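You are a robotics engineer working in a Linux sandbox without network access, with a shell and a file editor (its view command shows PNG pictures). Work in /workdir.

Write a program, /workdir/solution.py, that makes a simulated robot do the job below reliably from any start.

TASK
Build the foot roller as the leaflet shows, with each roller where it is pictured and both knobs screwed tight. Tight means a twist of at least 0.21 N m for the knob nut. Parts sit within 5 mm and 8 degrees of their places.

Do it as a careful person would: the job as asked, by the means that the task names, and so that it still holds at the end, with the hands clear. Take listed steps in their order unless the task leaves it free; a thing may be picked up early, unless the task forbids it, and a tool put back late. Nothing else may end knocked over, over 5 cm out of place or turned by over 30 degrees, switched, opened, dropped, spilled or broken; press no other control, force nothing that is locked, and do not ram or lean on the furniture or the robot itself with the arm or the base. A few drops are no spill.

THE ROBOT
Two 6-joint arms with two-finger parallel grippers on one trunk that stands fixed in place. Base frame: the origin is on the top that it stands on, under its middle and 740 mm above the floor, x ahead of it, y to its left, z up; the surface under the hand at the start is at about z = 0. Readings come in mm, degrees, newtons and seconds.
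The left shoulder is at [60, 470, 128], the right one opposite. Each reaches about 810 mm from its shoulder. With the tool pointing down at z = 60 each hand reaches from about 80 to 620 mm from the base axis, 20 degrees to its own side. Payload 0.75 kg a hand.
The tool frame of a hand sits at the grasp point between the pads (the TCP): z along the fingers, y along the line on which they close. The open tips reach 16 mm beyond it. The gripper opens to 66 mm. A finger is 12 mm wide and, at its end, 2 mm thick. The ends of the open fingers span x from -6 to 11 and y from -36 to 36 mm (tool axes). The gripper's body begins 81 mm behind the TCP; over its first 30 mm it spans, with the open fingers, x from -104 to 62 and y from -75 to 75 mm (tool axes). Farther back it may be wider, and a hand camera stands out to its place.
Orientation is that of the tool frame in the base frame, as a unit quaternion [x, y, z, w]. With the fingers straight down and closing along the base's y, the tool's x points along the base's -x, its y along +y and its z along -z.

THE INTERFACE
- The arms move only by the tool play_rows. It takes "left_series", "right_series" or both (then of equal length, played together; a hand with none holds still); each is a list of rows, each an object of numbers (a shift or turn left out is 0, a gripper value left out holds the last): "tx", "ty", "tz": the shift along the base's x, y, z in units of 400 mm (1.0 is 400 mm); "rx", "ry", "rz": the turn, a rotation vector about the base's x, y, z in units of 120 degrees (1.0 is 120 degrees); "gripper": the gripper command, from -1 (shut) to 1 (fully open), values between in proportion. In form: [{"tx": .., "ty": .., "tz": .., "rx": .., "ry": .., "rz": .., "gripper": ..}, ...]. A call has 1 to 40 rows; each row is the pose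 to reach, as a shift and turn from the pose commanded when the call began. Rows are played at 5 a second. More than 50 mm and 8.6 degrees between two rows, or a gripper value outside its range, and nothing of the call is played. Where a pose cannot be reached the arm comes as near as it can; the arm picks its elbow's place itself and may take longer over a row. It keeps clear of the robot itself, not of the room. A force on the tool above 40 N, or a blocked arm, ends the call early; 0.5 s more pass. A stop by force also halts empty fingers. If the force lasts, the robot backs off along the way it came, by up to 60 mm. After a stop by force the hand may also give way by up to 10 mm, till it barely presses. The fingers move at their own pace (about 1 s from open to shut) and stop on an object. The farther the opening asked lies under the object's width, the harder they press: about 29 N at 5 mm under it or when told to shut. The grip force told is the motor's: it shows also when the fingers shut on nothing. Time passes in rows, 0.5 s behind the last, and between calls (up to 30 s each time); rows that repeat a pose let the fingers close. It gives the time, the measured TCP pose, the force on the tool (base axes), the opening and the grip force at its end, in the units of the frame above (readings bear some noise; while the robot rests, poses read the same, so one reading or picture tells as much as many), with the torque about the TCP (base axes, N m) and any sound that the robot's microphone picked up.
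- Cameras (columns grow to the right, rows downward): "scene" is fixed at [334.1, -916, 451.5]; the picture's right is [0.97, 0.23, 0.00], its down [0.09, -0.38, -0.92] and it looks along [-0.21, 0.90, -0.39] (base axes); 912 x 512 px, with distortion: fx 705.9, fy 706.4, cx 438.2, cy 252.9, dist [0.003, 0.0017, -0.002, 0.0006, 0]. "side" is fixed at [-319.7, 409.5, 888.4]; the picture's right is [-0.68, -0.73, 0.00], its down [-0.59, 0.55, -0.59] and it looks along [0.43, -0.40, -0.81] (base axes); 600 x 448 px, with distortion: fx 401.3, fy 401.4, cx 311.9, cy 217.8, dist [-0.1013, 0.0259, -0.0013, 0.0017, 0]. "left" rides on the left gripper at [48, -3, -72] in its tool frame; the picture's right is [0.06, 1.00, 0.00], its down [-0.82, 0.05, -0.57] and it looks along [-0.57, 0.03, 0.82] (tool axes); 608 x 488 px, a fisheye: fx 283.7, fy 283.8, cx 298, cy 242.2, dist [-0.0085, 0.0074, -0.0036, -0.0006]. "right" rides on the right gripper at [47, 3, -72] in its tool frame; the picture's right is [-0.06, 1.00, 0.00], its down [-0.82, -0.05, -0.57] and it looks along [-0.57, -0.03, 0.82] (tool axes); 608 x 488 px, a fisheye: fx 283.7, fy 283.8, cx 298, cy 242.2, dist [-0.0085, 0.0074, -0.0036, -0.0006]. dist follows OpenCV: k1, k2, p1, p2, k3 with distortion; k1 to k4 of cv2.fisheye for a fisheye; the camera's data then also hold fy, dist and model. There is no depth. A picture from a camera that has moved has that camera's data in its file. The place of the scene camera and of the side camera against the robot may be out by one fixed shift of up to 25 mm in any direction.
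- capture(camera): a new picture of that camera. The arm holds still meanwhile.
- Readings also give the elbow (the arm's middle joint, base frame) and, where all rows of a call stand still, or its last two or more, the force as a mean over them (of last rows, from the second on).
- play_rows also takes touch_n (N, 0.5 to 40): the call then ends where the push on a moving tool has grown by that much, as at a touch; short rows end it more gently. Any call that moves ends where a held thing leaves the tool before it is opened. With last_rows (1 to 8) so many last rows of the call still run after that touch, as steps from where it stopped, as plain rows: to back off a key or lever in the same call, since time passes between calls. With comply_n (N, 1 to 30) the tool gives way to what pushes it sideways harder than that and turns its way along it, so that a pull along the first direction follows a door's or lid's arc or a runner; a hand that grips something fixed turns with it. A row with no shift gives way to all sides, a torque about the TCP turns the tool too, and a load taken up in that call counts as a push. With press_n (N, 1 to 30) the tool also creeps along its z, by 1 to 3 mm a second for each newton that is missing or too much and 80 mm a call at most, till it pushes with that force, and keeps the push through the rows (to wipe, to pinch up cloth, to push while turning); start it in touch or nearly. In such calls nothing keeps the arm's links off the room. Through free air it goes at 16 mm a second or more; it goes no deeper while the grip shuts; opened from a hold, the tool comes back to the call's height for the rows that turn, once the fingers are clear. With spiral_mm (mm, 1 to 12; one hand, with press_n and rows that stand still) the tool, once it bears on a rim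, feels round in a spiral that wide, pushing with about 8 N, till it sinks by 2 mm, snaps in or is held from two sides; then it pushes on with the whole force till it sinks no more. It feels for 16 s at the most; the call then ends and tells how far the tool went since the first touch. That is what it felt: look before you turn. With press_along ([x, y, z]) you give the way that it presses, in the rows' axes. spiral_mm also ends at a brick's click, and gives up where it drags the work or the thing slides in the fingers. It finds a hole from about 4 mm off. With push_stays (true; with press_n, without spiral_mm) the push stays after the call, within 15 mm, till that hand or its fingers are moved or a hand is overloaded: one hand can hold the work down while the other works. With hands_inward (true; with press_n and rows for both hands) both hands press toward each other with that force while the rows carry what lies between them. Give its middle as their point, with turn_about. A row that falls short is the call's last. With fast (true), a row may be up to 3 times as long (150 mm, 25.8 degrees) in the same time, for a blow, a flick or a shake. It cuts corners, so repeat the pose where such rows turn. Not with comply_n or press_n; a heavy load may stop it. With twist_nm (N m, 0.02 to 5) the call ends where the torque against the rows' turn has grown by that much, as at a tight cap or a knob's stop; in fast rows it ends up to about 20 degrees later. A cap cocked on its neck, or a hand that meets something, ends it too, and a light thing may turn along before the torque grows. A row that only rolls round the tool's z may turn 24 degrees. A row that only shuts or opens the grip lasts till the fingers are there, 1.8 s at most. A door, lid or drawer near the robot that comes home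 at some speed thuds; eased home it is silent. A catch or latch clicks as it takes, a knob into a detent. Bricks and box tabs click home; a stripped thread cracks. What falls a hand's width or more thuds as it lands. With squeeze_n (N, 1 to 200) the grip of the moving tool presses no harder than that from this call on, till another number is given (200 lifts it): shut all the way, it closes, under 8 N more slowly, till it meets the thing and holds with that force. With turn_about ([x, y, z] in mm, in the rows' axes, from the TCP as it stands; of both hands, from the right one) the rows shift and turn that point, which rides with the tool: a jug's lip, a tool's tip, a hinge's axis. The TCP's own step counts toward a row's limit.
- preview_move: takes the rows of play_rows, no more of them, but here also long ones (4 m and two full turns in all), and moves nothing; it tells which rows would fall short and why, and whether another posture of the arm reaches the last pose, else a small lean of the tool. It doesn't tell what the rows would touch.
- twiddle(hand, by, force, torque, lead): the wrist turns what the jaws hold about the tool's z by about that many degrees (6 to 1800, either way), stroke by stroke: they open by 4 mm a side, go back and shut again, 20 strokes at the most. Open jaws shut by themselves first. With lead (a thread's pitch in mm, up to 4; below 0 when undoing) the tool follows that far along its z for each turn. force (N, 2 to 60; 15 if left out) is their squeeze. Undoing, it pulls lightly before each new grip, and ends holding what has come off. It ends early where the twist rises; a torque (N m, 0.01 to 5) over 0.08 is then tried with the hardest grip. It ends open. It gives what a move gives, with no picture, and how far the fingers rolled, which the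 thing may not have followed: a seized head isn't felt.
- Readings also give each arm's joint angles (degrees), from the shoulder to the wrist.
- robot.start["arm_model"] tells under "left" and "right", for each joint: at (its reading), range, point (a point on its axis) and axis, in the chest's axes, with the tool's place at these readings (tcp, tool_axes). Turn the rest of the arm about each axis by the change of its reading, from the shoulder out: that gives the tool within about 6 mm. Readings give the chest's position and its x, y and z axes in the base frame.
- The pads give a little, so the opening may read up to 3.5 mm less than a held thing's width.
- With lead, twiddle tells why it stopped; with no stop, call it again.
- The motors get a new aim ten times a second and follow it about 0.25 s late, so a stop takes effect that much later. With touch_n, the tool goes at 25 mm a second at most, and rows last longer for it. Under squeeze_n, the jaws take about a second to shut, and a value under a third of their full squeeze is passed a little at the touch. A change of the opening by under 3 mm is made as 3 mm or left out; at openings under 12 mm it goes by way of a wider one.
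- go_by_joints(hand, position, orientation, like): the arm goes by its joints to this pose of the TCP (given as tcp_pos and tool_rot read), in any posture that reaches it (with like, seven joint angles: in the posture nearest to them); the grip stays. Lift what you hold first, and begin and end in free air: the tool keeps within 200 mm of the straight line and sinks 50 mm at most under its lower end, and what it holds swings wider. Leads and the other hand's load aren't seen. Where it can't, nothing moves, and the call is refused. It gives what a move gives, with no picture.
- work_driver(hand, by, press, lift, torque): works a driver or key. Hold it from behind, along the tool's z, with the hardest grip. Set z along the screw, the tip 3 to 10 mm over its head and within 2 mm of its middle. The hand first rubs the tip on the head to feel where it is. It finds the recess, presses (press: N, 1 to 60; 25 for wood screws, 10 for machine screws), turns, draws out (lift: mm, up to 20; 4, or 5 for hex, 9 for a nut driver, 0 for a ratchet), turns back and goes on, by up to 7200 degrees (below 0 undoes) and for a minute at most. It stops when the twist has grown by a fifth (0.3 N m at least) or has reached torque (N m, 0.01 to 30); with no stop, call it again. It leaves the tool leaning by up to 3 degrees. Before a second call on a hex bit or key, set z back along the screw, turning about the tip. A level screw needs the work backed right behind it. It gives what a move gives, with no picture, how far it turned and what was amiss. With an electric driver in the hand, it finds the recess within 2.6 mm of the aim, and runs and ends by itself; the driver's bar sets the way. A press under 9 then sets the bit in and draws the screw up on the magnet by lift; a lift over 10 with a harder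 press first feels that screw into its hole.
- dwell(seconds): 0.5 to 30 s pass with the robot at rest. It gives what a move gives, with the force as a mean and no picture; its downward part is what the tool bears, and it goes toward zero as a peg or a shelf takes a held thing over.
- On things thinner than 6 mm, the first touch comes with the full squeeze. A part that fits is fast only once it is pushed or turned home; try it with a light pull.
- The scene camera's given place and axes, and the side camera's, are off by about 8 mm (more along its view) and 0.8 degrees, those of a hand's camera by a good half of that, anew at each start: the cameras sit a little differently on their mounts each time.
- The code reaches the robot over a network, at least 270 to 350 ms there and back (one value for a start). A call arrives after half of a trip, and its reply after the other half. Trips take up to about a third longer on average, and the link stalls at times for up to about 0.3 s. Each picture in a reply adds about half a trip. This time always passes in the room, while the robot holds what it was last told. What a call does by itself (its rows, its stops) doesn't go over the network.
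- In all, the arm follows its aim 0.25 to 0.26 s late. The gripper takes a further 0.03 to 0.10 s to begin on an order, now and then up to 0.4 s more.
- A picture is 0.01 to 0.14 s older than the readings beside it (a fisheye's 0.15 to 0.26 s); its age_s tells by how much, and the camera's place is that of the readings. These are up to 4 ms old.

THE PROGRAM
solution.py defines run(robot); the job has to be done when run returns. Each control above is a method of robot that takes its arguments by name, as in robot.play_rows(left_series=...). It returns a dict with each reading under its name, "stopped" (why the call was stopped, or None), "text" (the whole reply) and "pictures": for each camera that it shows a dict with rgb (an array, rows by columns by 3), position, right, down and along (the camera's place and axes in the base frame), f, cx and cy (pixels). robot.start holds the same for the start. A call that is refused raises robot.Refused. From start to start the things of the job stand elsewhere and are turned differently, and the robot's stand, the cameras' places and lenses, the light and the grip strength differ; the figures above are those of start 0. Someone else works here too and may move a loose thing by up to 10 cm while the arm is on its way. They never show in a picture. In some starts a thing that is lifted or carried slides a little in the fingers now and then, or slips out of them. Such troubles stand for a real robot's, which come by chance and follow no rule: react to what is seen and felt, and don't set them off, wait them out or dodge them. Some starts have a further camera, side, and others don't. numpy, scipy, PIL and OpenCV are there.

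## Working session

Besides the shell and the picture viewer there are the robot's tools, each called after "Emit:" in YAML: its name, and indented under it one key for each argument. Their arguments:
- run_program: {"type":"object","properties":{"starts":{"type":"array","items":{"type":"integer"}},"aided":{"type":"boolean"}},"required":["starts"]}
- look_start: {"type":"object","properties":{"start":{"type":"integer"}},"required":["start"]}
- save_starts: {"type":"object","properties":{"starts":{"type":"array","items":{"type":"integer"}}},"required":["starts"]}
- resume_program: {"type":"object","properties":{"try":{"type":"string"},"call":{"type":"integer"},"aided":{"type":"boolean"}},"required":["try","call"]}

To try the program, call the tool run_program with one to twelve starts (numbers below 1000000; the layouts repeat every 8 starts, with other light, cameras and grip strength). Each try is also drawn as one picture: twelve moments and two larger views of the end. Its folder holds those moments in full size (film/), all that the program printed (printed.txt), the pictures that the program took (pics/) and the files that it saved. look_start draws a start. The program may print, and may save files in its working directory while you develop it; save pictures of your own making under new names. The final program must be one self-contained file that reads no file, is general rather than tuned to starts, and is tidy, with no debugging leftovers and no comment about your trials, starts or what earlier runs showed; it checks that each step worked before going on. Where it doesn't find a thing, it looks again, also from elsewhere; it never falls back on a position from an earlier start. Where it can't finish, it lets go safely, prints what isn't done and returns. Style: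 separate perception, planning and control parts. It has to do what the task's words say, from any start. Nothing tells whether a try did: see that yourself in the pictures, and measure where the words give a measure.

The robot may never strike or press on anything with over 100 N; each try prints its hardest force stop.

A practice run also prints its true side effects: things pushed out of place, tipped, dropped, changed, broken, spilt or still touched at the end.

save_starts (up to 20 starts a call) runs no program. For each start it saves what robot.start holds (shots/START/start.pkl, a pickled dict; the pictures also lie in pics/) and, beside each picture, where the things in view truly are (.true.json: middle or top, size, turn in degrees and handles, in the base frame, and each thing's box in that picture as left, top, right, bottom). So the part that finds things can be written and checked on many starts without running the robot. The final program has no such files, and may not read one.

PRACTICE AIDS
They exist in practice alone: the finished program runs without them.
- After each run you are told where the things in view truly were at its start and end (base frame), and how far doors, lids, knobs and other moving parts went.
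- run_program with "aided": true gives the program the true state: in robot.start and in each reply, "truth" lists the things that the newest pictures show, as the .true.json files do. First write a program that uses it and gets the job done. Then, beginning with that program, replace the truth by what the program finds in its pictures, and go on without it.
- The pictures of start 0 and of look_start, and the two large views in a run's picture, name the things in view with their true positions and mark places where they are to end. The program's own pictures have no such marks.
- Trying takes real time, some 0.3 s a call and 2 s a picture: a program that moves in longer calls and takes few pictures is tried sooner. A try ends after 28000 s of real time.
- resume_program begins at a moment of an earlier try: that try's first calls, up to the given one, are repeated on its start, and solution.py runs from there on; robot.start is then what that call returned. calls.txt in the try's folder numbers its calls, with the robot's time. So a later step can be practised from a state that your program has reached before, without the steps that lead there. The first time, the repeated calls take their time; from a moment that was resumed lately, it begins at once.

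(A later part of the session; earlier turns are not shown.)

View /tmp/side.png

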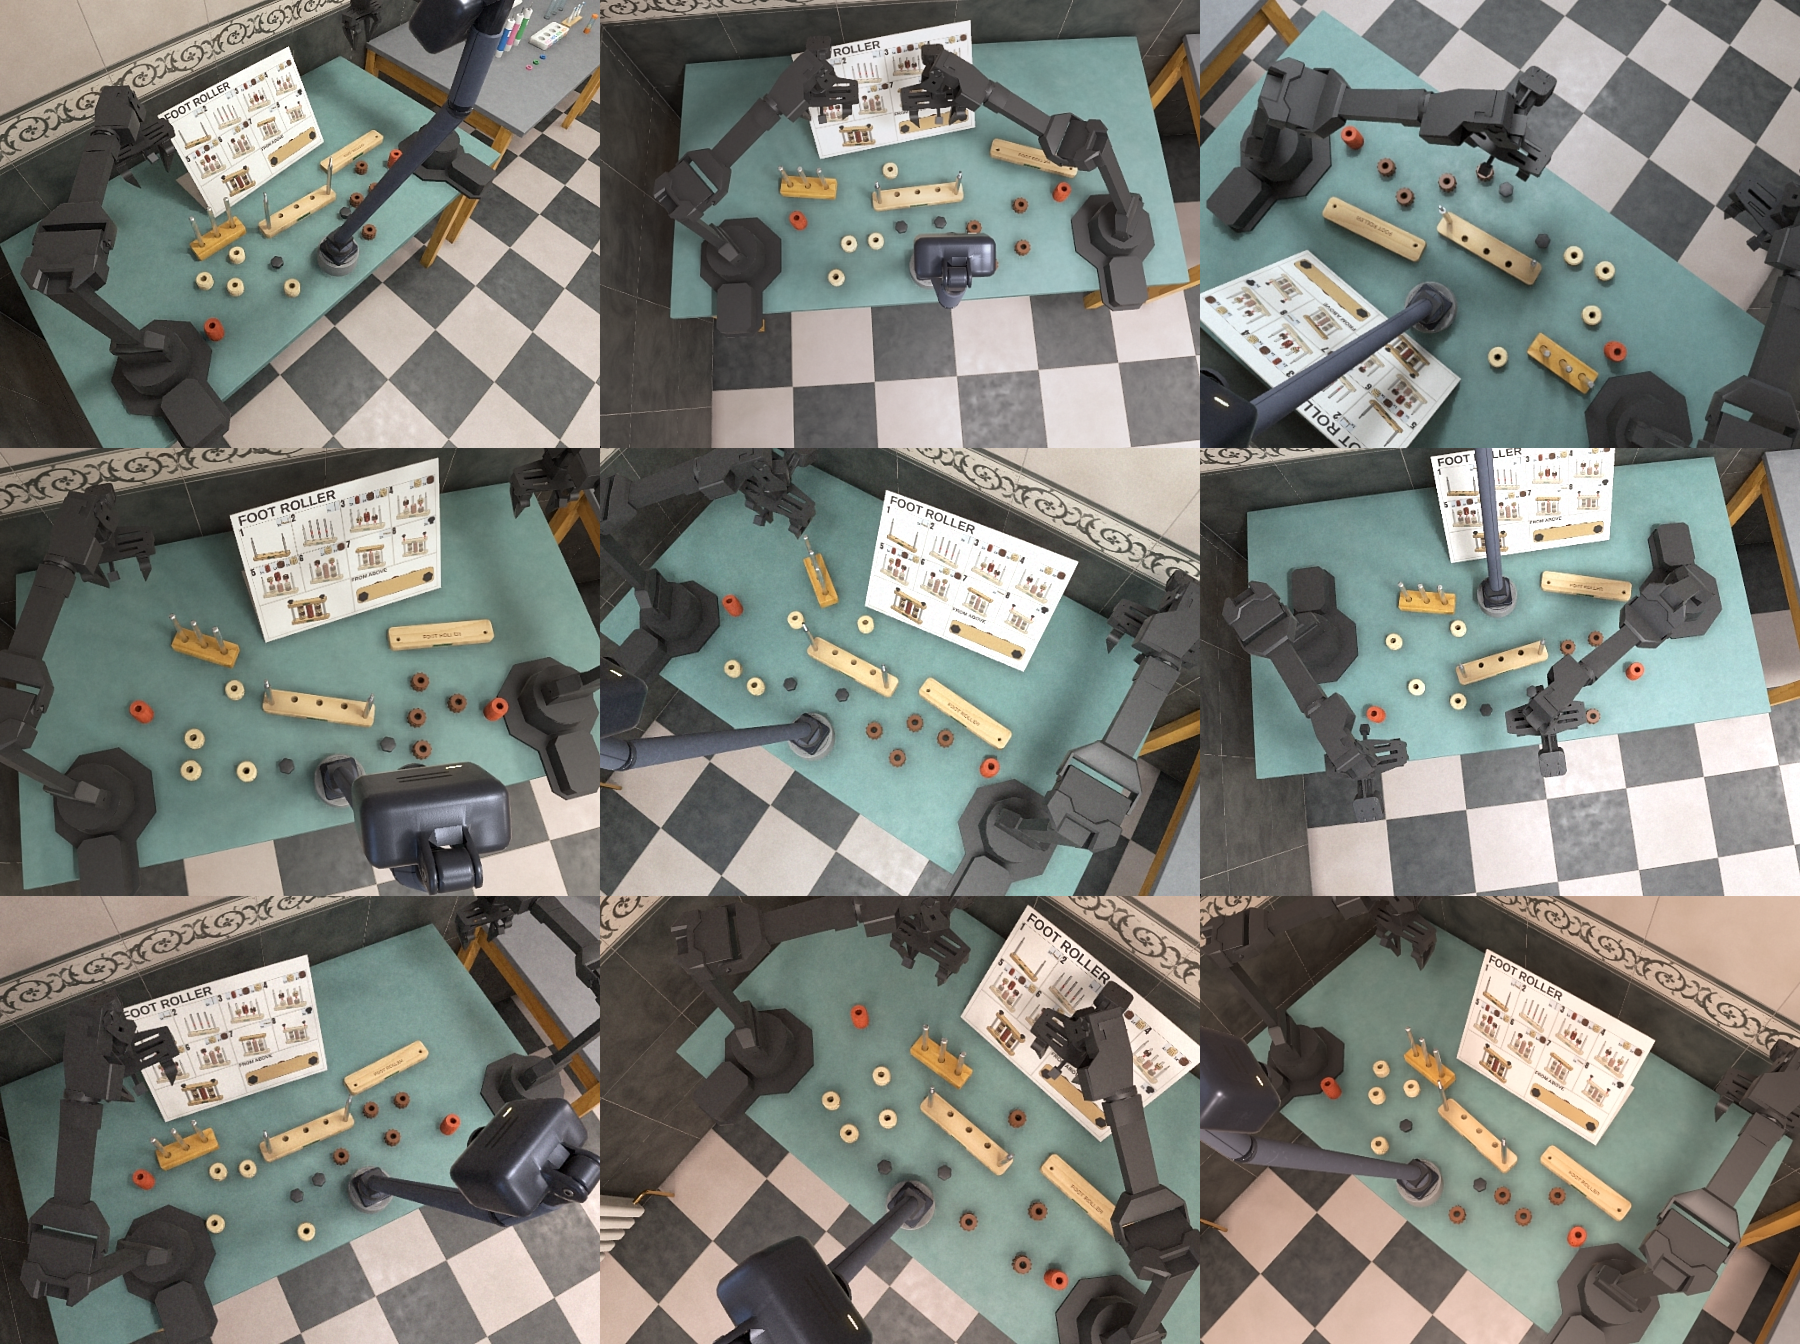

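View /tmp/right.png

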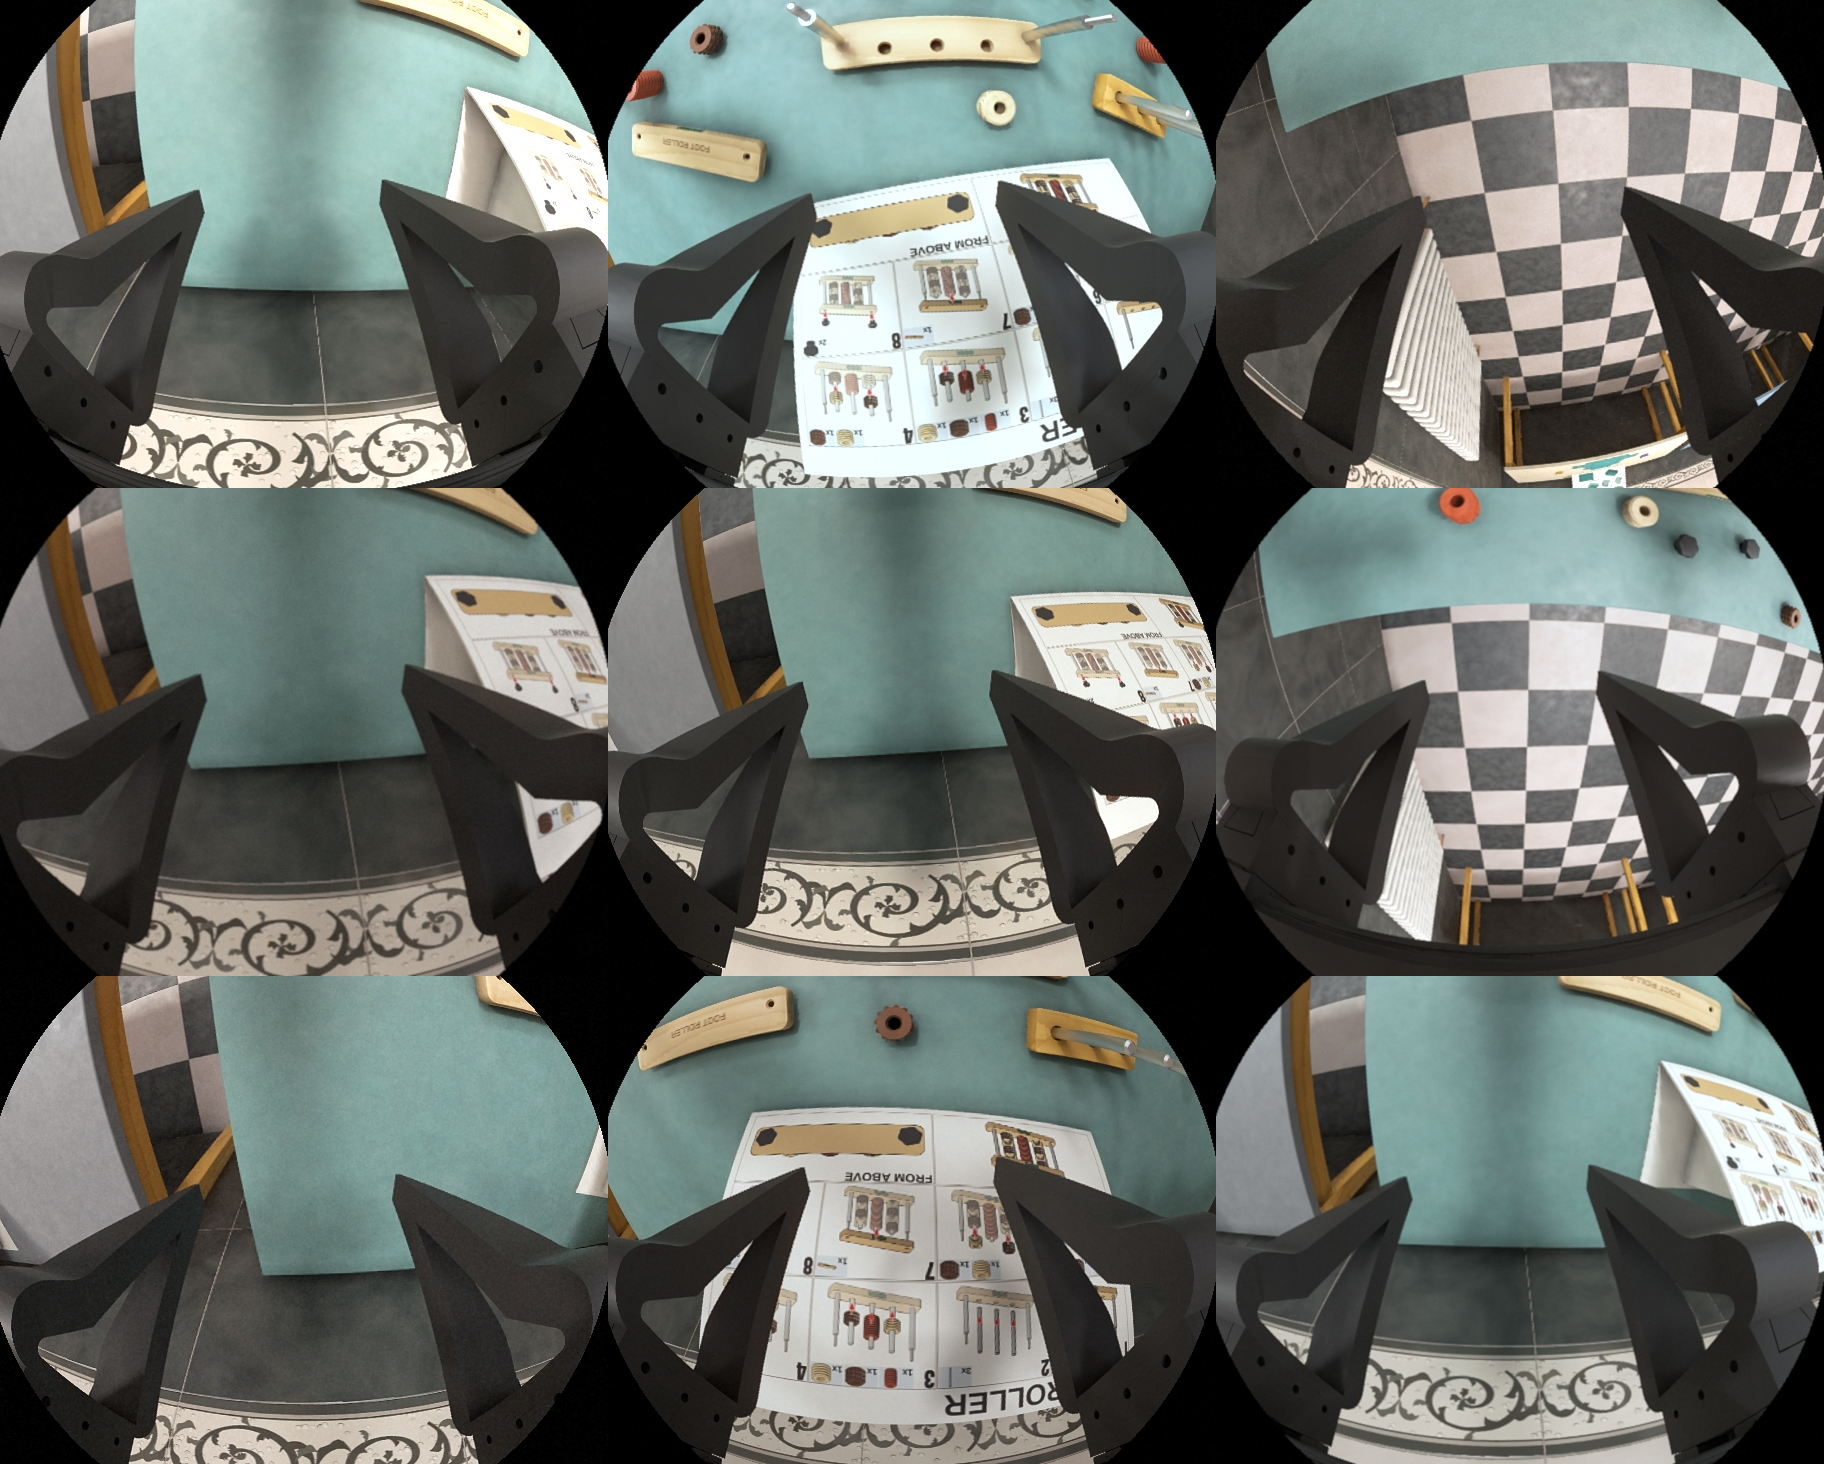

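View /tmp/c.png

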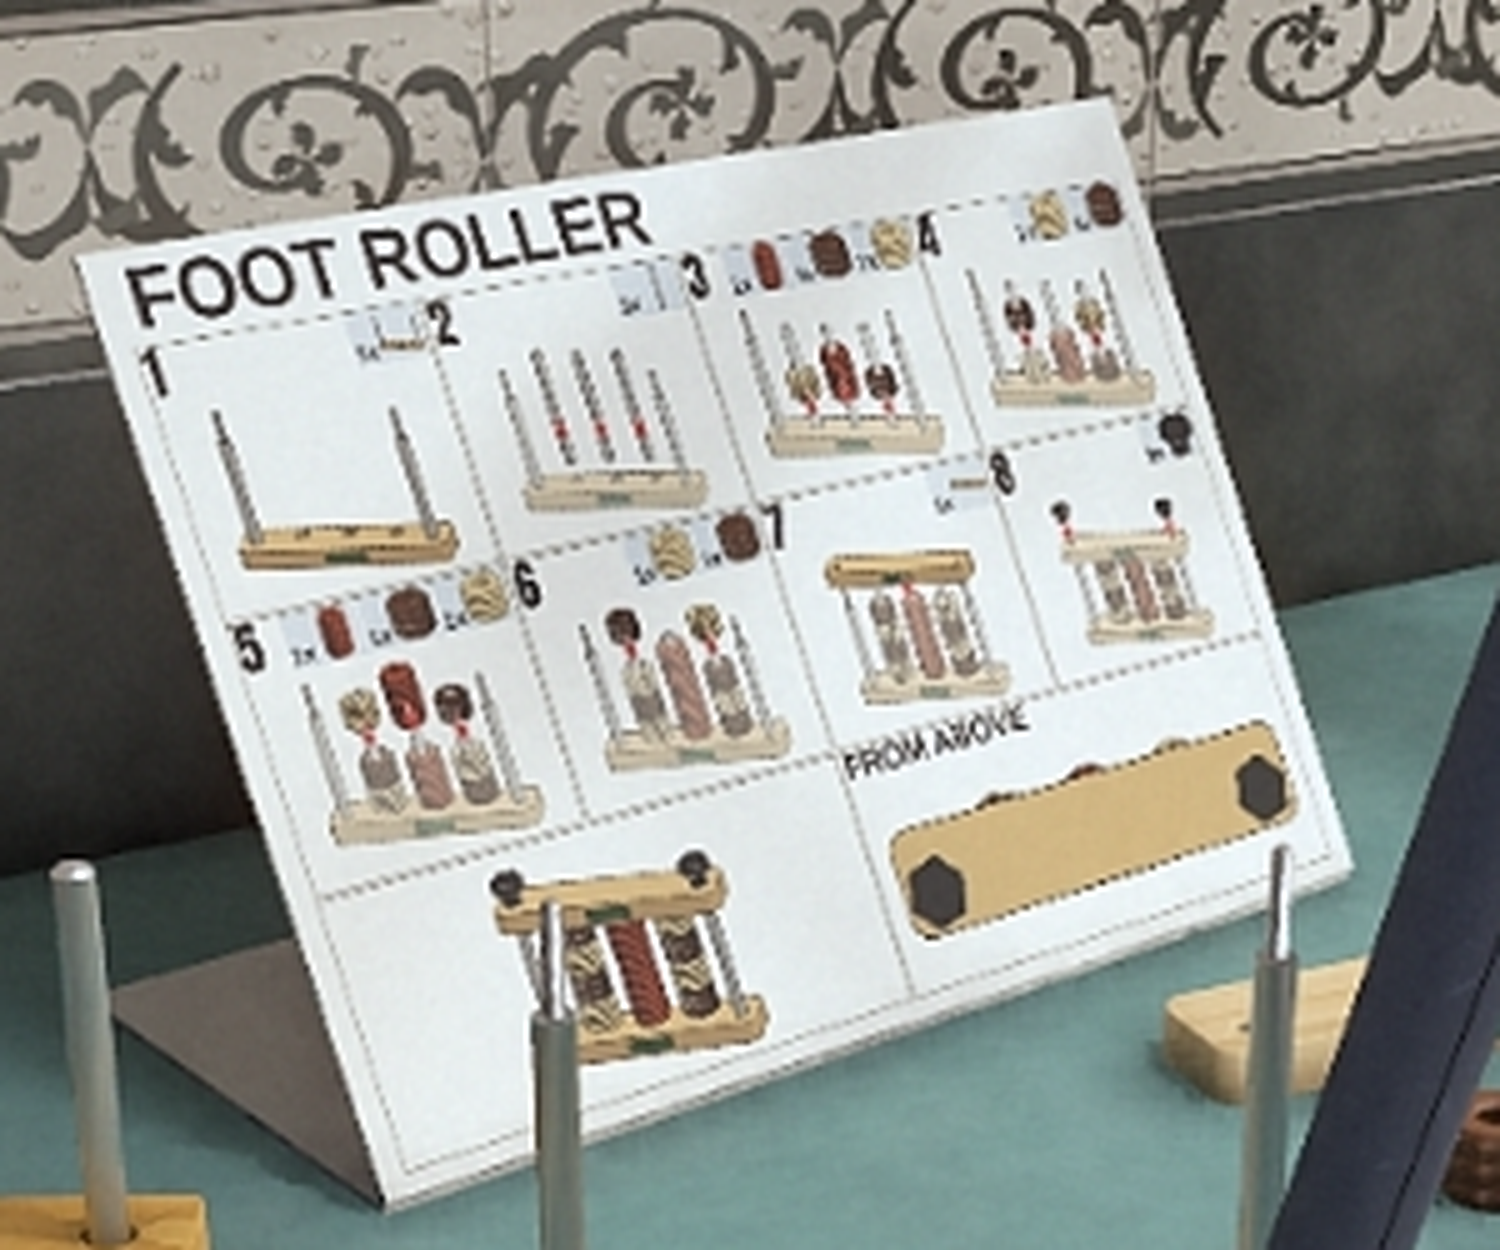

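```bash
cd /workdir; cat > solution.py <<'E'
import numpy as np, pickle, time, os
from scipy.spatial.transform import Rotation as Rot
BASE={'left':np.array([60,470.]),'right':np.array([60,-470.])}
def down(yaw,lean=0):
    return Rot.from_euler('z',yaw,degrees=True)*Rot.from_euler('y',180-lean,degrees=True)
def run(robot):
    print(os.getcwd(), [a for a in dir(robot) if not a.startswith('_')])
    st={'r':robot.start}
    print(robot.start.get('truth'))
    log=[]
    def move(h,p,R,n=None,**kw):
        r=st['r']
        d=np.array(p)-r[h+'_tcp_pos']; w=(R*Rot.from_quat(r[h+'_tool_rot']).inv()).as_rotvec(degrees=True)
        n=n or int(max(np.linalg.norm(d)/30,np.linalg.norm(w)/8))+1
        rows=[dict(zip(('tx','ty','tz','rx','ry','rz'),map(float,np.r_[d/400,w/120]*(i+1)/n))) for i in range(n)]
        t=time.time()
        st['r']=r=robot.play_rows(**{h+'_series':rows},**kw)
        print('move',h,p,'->',r[h+'_tcp_pos'],np.round((R*Rot.from_quat(r[h+'_tool_rot']).inv()).as_rotvec(degrees=True),2),r[h+'_joint angles'],r[h+'_force'],r['stopped'],r['time_s'],round(time.time()-t,2),list(r['pictures']))
        return r
    def cap(c):
        t=time.time()
        r=robot.capture(camera=c); log.append(r)
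        print('cap',list(r),r.get('time_s'),round(time.time()-t,2))
    r=move('left',[200,300,260],down(-60))
    print(r['text']); print(list(r))
    cap('left'); print(log[-1]['text'])
    move('left',[160,160,240],down(-75)); cap('left')
    move('left',[165,60,220],down(-75)); cap('left')
    move('left',[165,10,200],down(-75)); cap('left')
    move('left',[200,300,260],down(-60))
    move('right',[200,-300,260],down(60));cap('right')
    move('right',[160,-200,240],down(75));cap('right')
    move('right',[160,-100,220],down(75));cap('right')
    move('right',[160,-30,200],down(0));cap('right')
    move('right',[230,-293,200],down(0));cap('right')
    move('right',[230,-293,80],down(0));cap('right')
    pickle.dump(log,open('log.pkl','wb'))
E
```

```text
(no output)
```

Emit:
run_program:
  starts: [0]
  aided: true

```text
start 0: the program ran to its end; ended at 30 s after 21 calls; force stops 0; side effects: none; picture: runs/002_start0/film.png
truly, at the start (base frame, mm): roller frame middle [173.0, -23.0, 82.0], turned -96.0 degrees; axle middle [246.0, 236.0, 73.0], turned -93.0 degrees; axle middle [243.0, 190.0, 73.0], turned -93.0 degrees; axle middle [241.0, 144.0, 73.0], turned -93.0 degrees; ribbed roller middle [10.0, 141.0, 14.0], turned -88.0 degrees; knobbed roller middle [-3.0, -111.0, 14.0], turned -110.0 degrees; knobbed roller middle [82.0, -229.0, 14.0], turned -119.0 degrees; ribbed roller middle [102.0, 240.0, 14.0], turned -54.0 degrees; ribbed roller middle [170.0, 184.0, 14.0], turned -79.0 degrees; knobbed roller middle [92.0, -164.0, 14.0], turned -81.0 degrees; knobbed roller middle [166.0, -262.0, 14.0], turned -77.0 degrees; ribbed roller middle [164.0, 285.0, 14.0], turned -89.0 degrees; long roller middle [43.0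, 339.0, 27.0], turned -101.0 degrees; long roller middle [114.0, -348.0, 27.0], turned -71.0 degrees; top cheek middle [232.0, -293.0, 10.0], turned -92.0 degrees; knob nut middle [85.0, 124.0, 13.0], turned -99.0 degrees
truly, at the end (base frame, mm): roller frame middle [173.0, -23.0, 82.0], turned -96.0 degrees; axle middle [246.0, 236.0, 73.0], turned -93.0 degrees; axle middle [243.0, 190.0, 73.0], turned -93.0 degrees; axle middle [241.0, 144.0, 73.0], turned -93.0 degrees; ribbed roller middle [10.0, 141.0, 14.0], turned -88.0 degrees; knobbed roller middle [-3.0, -111.0, 14.0], turned -110.0 degrees; knobbed roller middle [82.0, -229.0, 14.0], turned -119.0 degrees; ribbed roller middle [102.0, 240.0, 14.0], turned -54.0 degrees; ribbed roller middle [170.0, 184.0, 14.0], turned -79.0 degrees; knobbed roller middle [92.0, -164.0, 14.0], turned -81.0 degrees; knobbed roller middle [166.0, -262.0, 14.0], turned -77.0 degrees; ribbed roller middle [164.0, 285.0, 14.0], turned -89.0 degrees; long roller middle [43.0, 339.0, 27.0], turned -101.0 degrees; long roller middle [114.0, -348.0, 27.0], turned -71.0 degrees; top cheek middle [232.0, -293.0, 10.0], turned -92.0 degrees; knob nut middle [85.0, 124.0, 13.0], turned -99.0 degrees
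 'left_tool_rot', 'left_force', 'left_torque', 'left_opening', 'left_finger_force', 'left_joint angles', 'left_elbow', 'right_tcp_pos', 'right_tool_rot', 'right_force', 'right_torque', 'right_opening', 'right_finger_force', 'right_joint angles', 'right_elbow', "left joints allow a turn about the tool's z of", 'chest position', 'chest axes', 'truth', 'pictures']
cap ['stopped', 'text', 'taken', 'truth', 'pictures'] None 1.48
taken
move left [160, 160, 240] -> [157.9, 166.1, 236.7] [ 0.02 -0.16  0.3 ] [72.0, -7.6, 0.0, 97.0, 0.2, 90.7, -3.3] [-0.5, 2.6, -1.1] None 4.9 1.04 []
cap ['stopped', 'text', 'taken', 'truth', 'pictures'] None 1.12
move left [165, 60, 220] -> [165.0, 57.1, 219.7] [-0.02  0.16  0.3 ] [75.8, 13.1, 0.0, 74.4, -0.2, 92.5, 0.5] [-1.1, 3.7, -1.9] None 7.3 1.21 []
cap ['stopped', 'text', 'taken', 'truth', 'pictures'] None 1.08
move left [165, 10, 200] -> [165.7, 11.6, 200.8] [0.14 0.18 0.3 ] [77.1, 22.7, 0.0, 63.7, -0.2, 93.5, 1.8] [-0.9, 3.5, -2.4] None 9.2 0.77 []
cap ['stopped', 'text', 'taken', 'truth', 'pictures'] None 1.08
move left [200, 300, 260] -> [201.5, 292.3, 261.2] [-0.11 -0.2   0.  ] [51.4, -24.4, 0.0, 107.7, 0.1, 97.0, -8.6] [1.0, -1.4, 1.0] None 12.7 1.77 []
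move right [200, -300, 260] -> [204.2, -296.6, 260.5] [-0.37  0.18  0.25] [50.2, -25.1, 0.0, 108.4, 0.1, 96.4, -9.5] [1.3, 2.0, 1.5] None 15.5 2.04 []
cap ['stopped', 'text', 'taken', 'truth', 'pictures'] None 1.15
move right [160, -200, 240] -> [156.1, -206.3, 240.3] [ 0.41  0.03 -0.05] [70.1, -14.6, 0.0, 103.3, -0.2, 91.8, -5.0] [-0.5, -2.3, -1.8] None 17.8 0.95 []
cap ['stopped', 'text', 'taken', 'truth', 'pictures'] None 1.22
move right [160, -100, 220] -> [159.1, -101.8, 218.9] [ 0.41  0.03 -0.46] [75.0, 4.5, 0.0, 86.2, -0.1, 89.7, -0.4] [-0.8, -3.5, -0.9] None 20.0 0.85 []
cap ['stopped', 'text', 'taken', 'truth', 'pictures'] None 1.35
move right [160, -30, 200] -> [160.6, -27.8, 200.1] [0.92 1.15 0.11] [77.7, 19.4, 0.0, 69.0, -1.2, 92.3, 77.7] [0.0, -4.0, -1.9] None 23.6 1.46 []
cap ['stopped', 'text', 'taken', 'truth', 'pictures'] None 1.57
move right [230, -293, 200] -> [232.1, -288.7, 201.9] [-0.23 -0.23 -0.11] [46.2, -20.4, 0.0, 115.8, 0.3, 84.6, 46.1] [1.9, 2.3, 0.8] None 27.1 1.52 []
cap ['stopped', 'text', 'taken', 'truth', 'pictures'] None 1.07
move right [230, -293, 80] -> [227.7, -294.8, 86.2] [-0.8   0.34  0.11] [46.0, -15.3, 0.0, 134.7, 0.4, 59.8, 45.9] [-0.3, -0.2, 1.4] None 29.7 1.12 []
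cap ['stopped', 'text', 'taken', 'truth', 'pictures'] None 1.31
```

```bash
cd /workdir; ls -R runs | head -80; cut -c1-900 runs/002_start0/printed.txt | head -40; cat runs/002_start0/calls.txt | cut -c1-200
```

```text
runs:
002_start0

runs/002_start0:
calls.txt
film
film.png
log.pkl
pics
printed.txt
solution.py

runs/002_start0/film:
00_0s.png
01_5s.png
02_5s.png
03_13s.png
04_13s.png
05_18s.png
06_18s.png
07_24s.png
08_24s.png
09_30s.png
10_30s.png
11_30s.png

runs/002_start0/pics:
000_left.json
000_left.png
000_right.json
000_right.png
000_scene.json
000_scene.png
000_side.json
000_side.png
002_left.json
002_left.png
004_left.json
004_left.png
007_left.json
007_left.png
009_left.json
009_left.png
013_right.json
013_right.png
016_right.json
016_right.png
018_right.json
018_right.png
021_right.json
021_right.png
023_right.json
023_right.png
026_right.json
026_right.png
/workdir/runs/002_start0 ['Refused', 'start']
[{'name': 'roller frame', 'centre': [173.0, -23.0, 82.0], 'size': [230.0, 48.0, 163.0], 'yaw': -96.0, 'tilt': 0, 'foot_top_z': [0.0, 163.0]}, {'name': 'axle', 'centre': [246.0, 236.0, 73.0], 'size': [12.0, 12.0, 136.0], 'yaw': -93.0, 'tilt': 0, 'foot_top_z': [5.0, 141.0]}, {'name': 'axle', 'centre': [243.0, 190.0, 73.0], 'size': [12.0, 12.0, 136.0], 'yaw': -93.0, 'tilt': 0, 'foot_top_z': [5.0, 141.0]}, {'name': 'axle', 'centre': [241.0, 144.0, 73.0], 'size': [12.0, 12.0, 136.0], 'yaw': -93.0, 'tilt': 0, 'foot_top_z': [5.0, 141.0]}, {'name': 'ribbed roller', 'centre': [10.0, 141.0, 14.0], 'size': [37.0, 37.0, 27.0], 'yaw': -88.0, 'tilt': 0, 'foot_top_z': [0.0, 27.0]}, {'name': 'knobbed roller', 'centre': [-3.0, -111.0, 14.0], 'size': [37.0, 37.0, 27.0], 'yaw': -110.0, 'tilt': 0, 'foot_top_z': [0.0, 27.0]}, {'name': 'knobbed roller', 'centre': [82.0, -229.0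, 14.0], 'size': [37.0, 37.0, 27.
move left [200, 300, 260] -> [202.5, 298.5, 261.8] [ 0.11 -0.73 -0.67] [49.7, -25.2, 0.0, 108.2, 0.7, 97.3, -9.6] [2.1, -2.6, 1.8] None 2.4 1.23 []
time_s: 2.4
left_tcp_pos: [202.5, 298.5, 261.8]
left_tool_rot: [0.495, 0.869, -0.004, -0.005]
left_force: [2.1, -2.6, 1.8]
left_torque: [-0.06, -0.08, 0.0]
left_opening: 66.0
left_finger_force: 0.0
left_joint angles: [49.7, -25.2, 0.0, 108.2, 0.7, 97.3, -9.6]
left_elbow: [12.1, 526.0, 424.9]
right_tcp_pos: [396.1, -470.8, 238.0]
right_tool_rot: [0.0, 1.0, 0.0, -0.005]
right_force: [-0.1, 0.6, -0.5]
right_torque: [-0.05, -0.03, -0.04]
right_opening: 66.0
right_finger_force: 0.1
right_joint angles: [-0.1, -4.0, 0.0, 92.9, 0.0, 91.8, -0.2]
right_elbow: [98.2, -470.0, 431.1]
left joints allow a turn about the tool's z of: [160.0, -180.0]
chest position: [-0.1, -0.1, 128.1]
chest axes: [[1.0, 0.0, 0.0], [0.0, 1.0, 0.0], [0.0, 0.0, 1.0]]
['stopped', 'text', 'time_s', 'left_tcp_pos', 'left_tool_rot', 'left_force', 'left_torque', 'left_opening', 'left_finger_force', 'left_joint angles', 'left_elbow', 'right_tcp_pos', 'right_tool_rot', 'right_force', 'right_torque', 'right_opening', 'right_finger_force', 'right_joint angles', 'right_elbow', "left joints allow a turn about the tool's z of", 'chest position', 'chest axes', 'truth', 'pictures']
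cap ['stopped', 'text', 'taken', 'truth', 'pictures'] None 1.48
taken
move left [160, 160, 240] -> [157.9, 166.1, 236.7] [ 0.02 -0.16  0.3 ] [72.0, -7.6, 0.0, 97.0, 0.2, 90.7, -3.3] [-0.5, 2.6, -1.1] None 4.9 1.04 []
cap ['stopped', 'text', 'taken', 'truth', 'pictures'] None 1.12
move left [165, 60, 220] -> [165.0, 57.1, 219.7] [-0.02  0.16  0.3 ] [75.8, 13.1, 0.0, 74.4, -0.2, 92.5, 0.5] [-1.1, 3.7, -1.9] None 7.3 1.21 []
cap ['stopped', 'text', 'taken', 'truth', 'pictures'] None 1.08
move left [165, 10, 200] -> [165.7, 11.6, 200.8] [0.14 0.18 0.3 ] [77.1, 22.7, 0.0, 63.7, -0.2, 93.5, 1.8] [-0.9, 3.5, -2.4] None 9.2 0.77 []
cap ['stopped', 'text', 'taken', 'truth', 'pictures'] None 1.08
move left [200, 300, 260] -> [201.5, 292.3, 261.2] [-0.11 -0.2   0.  ] [51.4, -24.4, 0.0, 107.7, 0.1, 97.0, -8.6] [1.0, -1.4, 1.0] None 12.7 1.77 []
move right [200, -300, 260] -> [204.2, -296.6, 260.5] [-0.37  0.18  0.25] [50.2, -25.1, 0.0, 108.4, 0.1, 96.4, -9.5] [1.3, 2.0, 1.5] None 15.5 2.04 []
cap ['stopped', 'text', 'taken', 'truth', 'pictures'] None 1.15
move right [160, -200, 240] -> [156.1, -206.3, 240.3] [ 0.41  0.03 -0.05] [70.1, -14.6, 0.0, 103.3, -0.2, 91.8, -5.0] [-0.5, -2.3, -1.8] None 17.8 0.95 []
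cap ['stopped', 'text', 'taken', 'truth', 'pictures'] None 1.22
move right [160, -100, 220] -> [159.1, -101.8, 218.9] [ 0.41  0.03 -0.46] [75.0, 4.5, 0.0, 86.2, -0.1, 89.7, -0.4] [-0.8, -3.5, -0.9] None 20.0 0.85 []
cap ['stopped', 'text', 'taken', 'truth', 'pictures'] None 1.35
move right [160, -30, 200] -> [160.6, -27.8, 200.1] [0.92 1.15 0.11] [77.7, 19.4, 0.0, 69.0, -1.2, 92.3, 77.7] [0.0, -4.0, -1.9] None 23.6 1.46 []
1 2.4 s play_rows
2 2.9 s capture
3 4.9 s play_rows
4 5.3 s capture
5 7.3 s play_rows
6 7.8 s capture
7 9.2 s play_rows
8 9.6 s capture
9 12.7 s play_rows
10 15.5 s play_rows
11 16.0 s capture
12 17.8 s play_rows
13 18.2 s capture
14 20.0 s play_rows
15 20.6 s capture
16 23.6 s play_rows
17 24.0 s capture
18 27.1 s play_rows
19 27.5 s capture
20 29.7 s play_rows
21 30.1 s capture
```

```bash
cd /workdir; mkdir -p dev; cat > dev/mont.py <<'E'
import sys
from PIL import Image, ImageDraw
def mont(files,out,cols=3,scale=1.0):
    ims=[Image.open(f).convert('RGB') if isinstance(f,str) else Image.fromarray(f) for f in files]
    w=int(max(i.width for i in ims)*scale);h=int(max(i.height for i in ims)*scale)
    rows=(len(ims)+cols-1)//cols
    im=Image.new('RGB',(w*cols,h*rows))
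    for k,a in enumerate(ims):
        a=a.resize((int(a.width*scale),int(a.height*scale)),Image.LANCZOS)
        if isinstance(files[k],str): ImageDraw.Draw(a).text((2,2),files[k].split('/')[-1],fill=(255,255,0))
        im.paste(a,((k%cols)*w,(k//cols)*h))
    im.save(out)
if __name__=='__main__':
    mont(sys.argv[4:],sys.argv[1],int(sys.argv[2]),float(sys.argv[3]))
E
python3 dev/mont.py /tmp/m.png 3 1 runs/002_start0/pics/0{02,04,07,09}_left.png runs/002_start0/pics/0{13,18,21,23,26}_right.png
```

```text
(no output)
```

View /tmp/m.png

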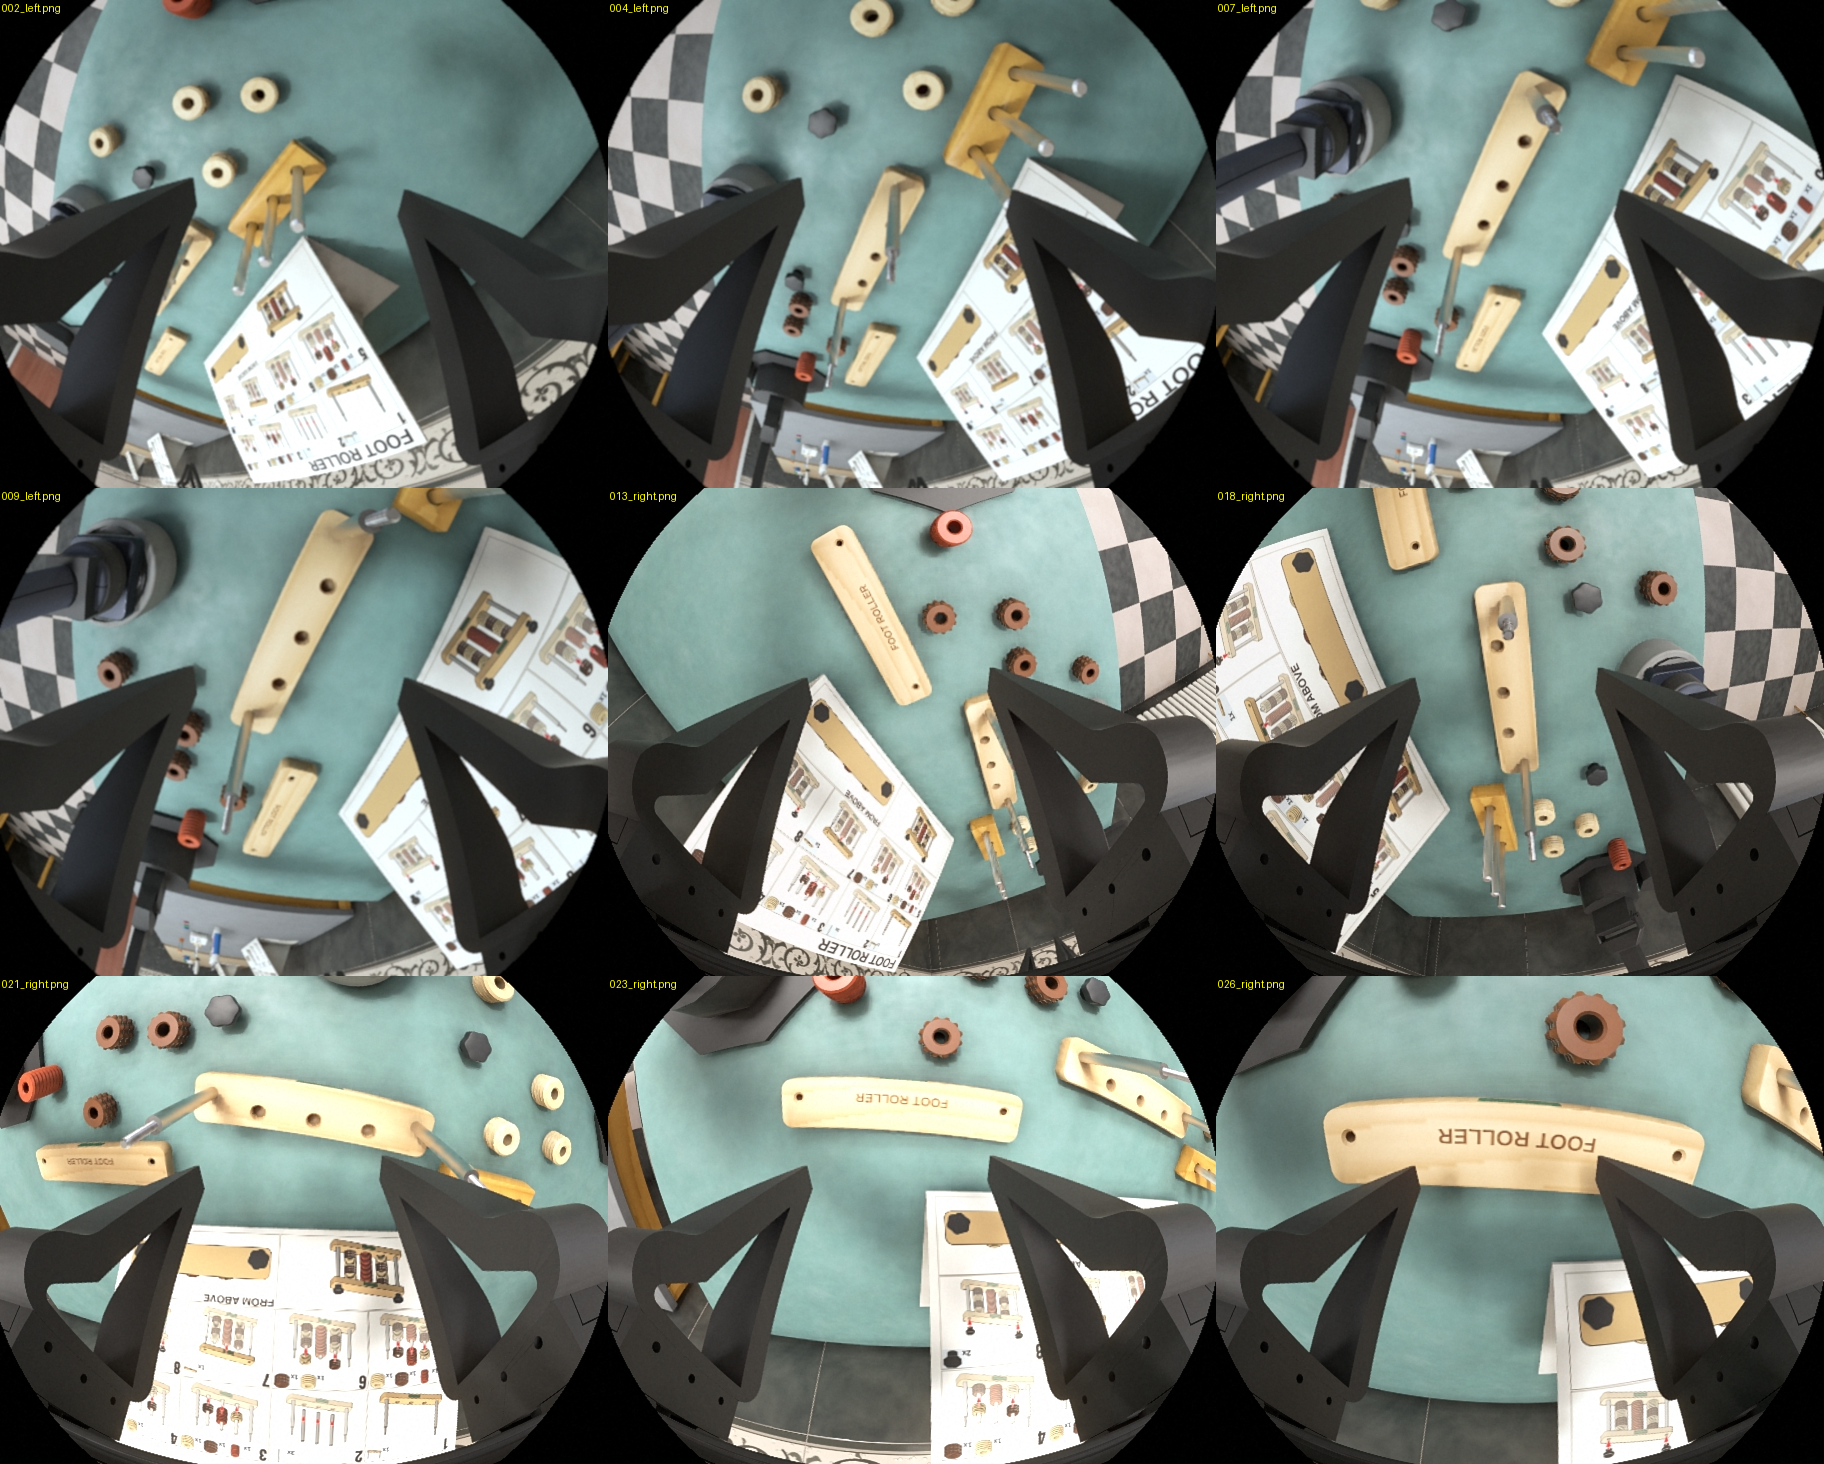

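```bash
cd /workdir; cat > dev/lib0.py <<'E'
import numpy as np, cv2, pickle, json
from scipy.spatial.transform import Rotation as Rot
def camT(p):
    R=np.array([p['right'],p['down'],p['along']]).T
    u,_,v=np.linalg.svd(R); T=np.eye(4); T[:3,:3]=u@v; T[:3,3]=p['position']; return T
def proj(p,T,P):
    q=(np.asarray(P,float)-T[:3,3])@T[:3,:3]
    d=p['dist']
    if p['model']=='fisheye':
        r=np.hypot(q[...,0],q[...,1])+1e-12; th=np.arctan2(r,q[...,2]); t2=th*th
        td=th*(1+t2*(d[0]+t2*(d[1]+t2*(d[2]+t2*d[3]))))
        return np.stack([p['f']*td*q[...,0]/r+p['cx'],p['fy']*td*q[...,1]/r+p['cy']],-1)
    x=q[...,0]/q[...,2];y=q[...,1]/q[...,2];r2=x*x+y*y
    k=1+r2*(d[0]+r2*(d[1]+r2*d[4]))
    return np.stack([p['f']*(x*k+2*d[2]*x*y+d[3]*(r2+2*x*x))+p['cx'],p['fy']*(y*k+d[2]*(r2+2*y*y)+2*d[3]*x*y)+p['cy']],-1)
def circ(c,r,n=24):
    a=np.linspace(0,2*np.pi,n); return np.array(c)+np.c_[r*np.cos(a),r*np.sin(a),0*a]
def wire(t):
    c=np.array(t['centre']);s=t['size'];out=[]
    if t['name'] in('roller frame','top cheek'):
        R=Rot.from_euler('z',t['yaw'],degrees=True)
        k=np.array([[-115,-24,0],[115,-24,0],[115,24,0],[-115,24,0],[-115,-24,0.]])
        k=np.concatenate([np.linspace(k[i],k[i+1],10) for i in range(4)])
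        out.append(R.apply(k)+[c[0],c[1],20])
        if t['name']=='roller frame':
            for x in(-46,0,46): out.append(R.apply(circ([x,0,20],7))+[c[0],c[1],0])
    else:
        for z in t['foot_top_z']: out.append(circ([c[0],c[1],z],s[0]/2))
    return out
def draw(p,T,wires,S=2,col=(255,0,255),im=None):
    if im is None: im=cv2.resize(p['rgb'],None,fx=S,fy=S,interpolation=cv2.INTER_CUBIC)
    for w in wires:
        u=(proj(p,T,w)+.5)*S-.5
        cv2.polylines(im,[np.round(u*16).astype(np.int32)],False,col,1,cv2.LINE_AA,4)
    return im
E
cat > /tmp/a.py <<'E'
import sys; sys.path.insert(0,'dev')
from lib0 import *; from mont import mont
log=pickle.load(open('runs/002_start0/log.pkl','rb'))
th=json.load(open('shots/0/pics/000_scene.true.json'))['things']
W=sum([wire(t) for t in th],[])
ims=[]
for r in log:
    for c,p in r['pictures'].items(): ims.append(draw(p,camT(p),W))
print(log[0]['taken'],{k:v for k,v in p.items() if k!='rgb'})
mont([ims[i] for i in (1,3,4,7)],'/tmp/m.png',2,.75)
E
python3 /tmp/a.py
```

```text
 {'position': array([ 181. , -292.4,  156.6]), 'right': array([0.0619, 0.998 , 0.0137]), 'down': array([ 0.8137, -0.0583,  0.5784]), 'along': array([ 0.5781, -0.0246, -0.8157]), 'f': 283.7, 'cx': 298.0, 'cy': 242.2, 'fy': 283.8, 'dist': array([-0.0085,  0.0074, -0.0036, -0.0006]), 'model': 'fisheye', 'age_s': 0.156}
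```

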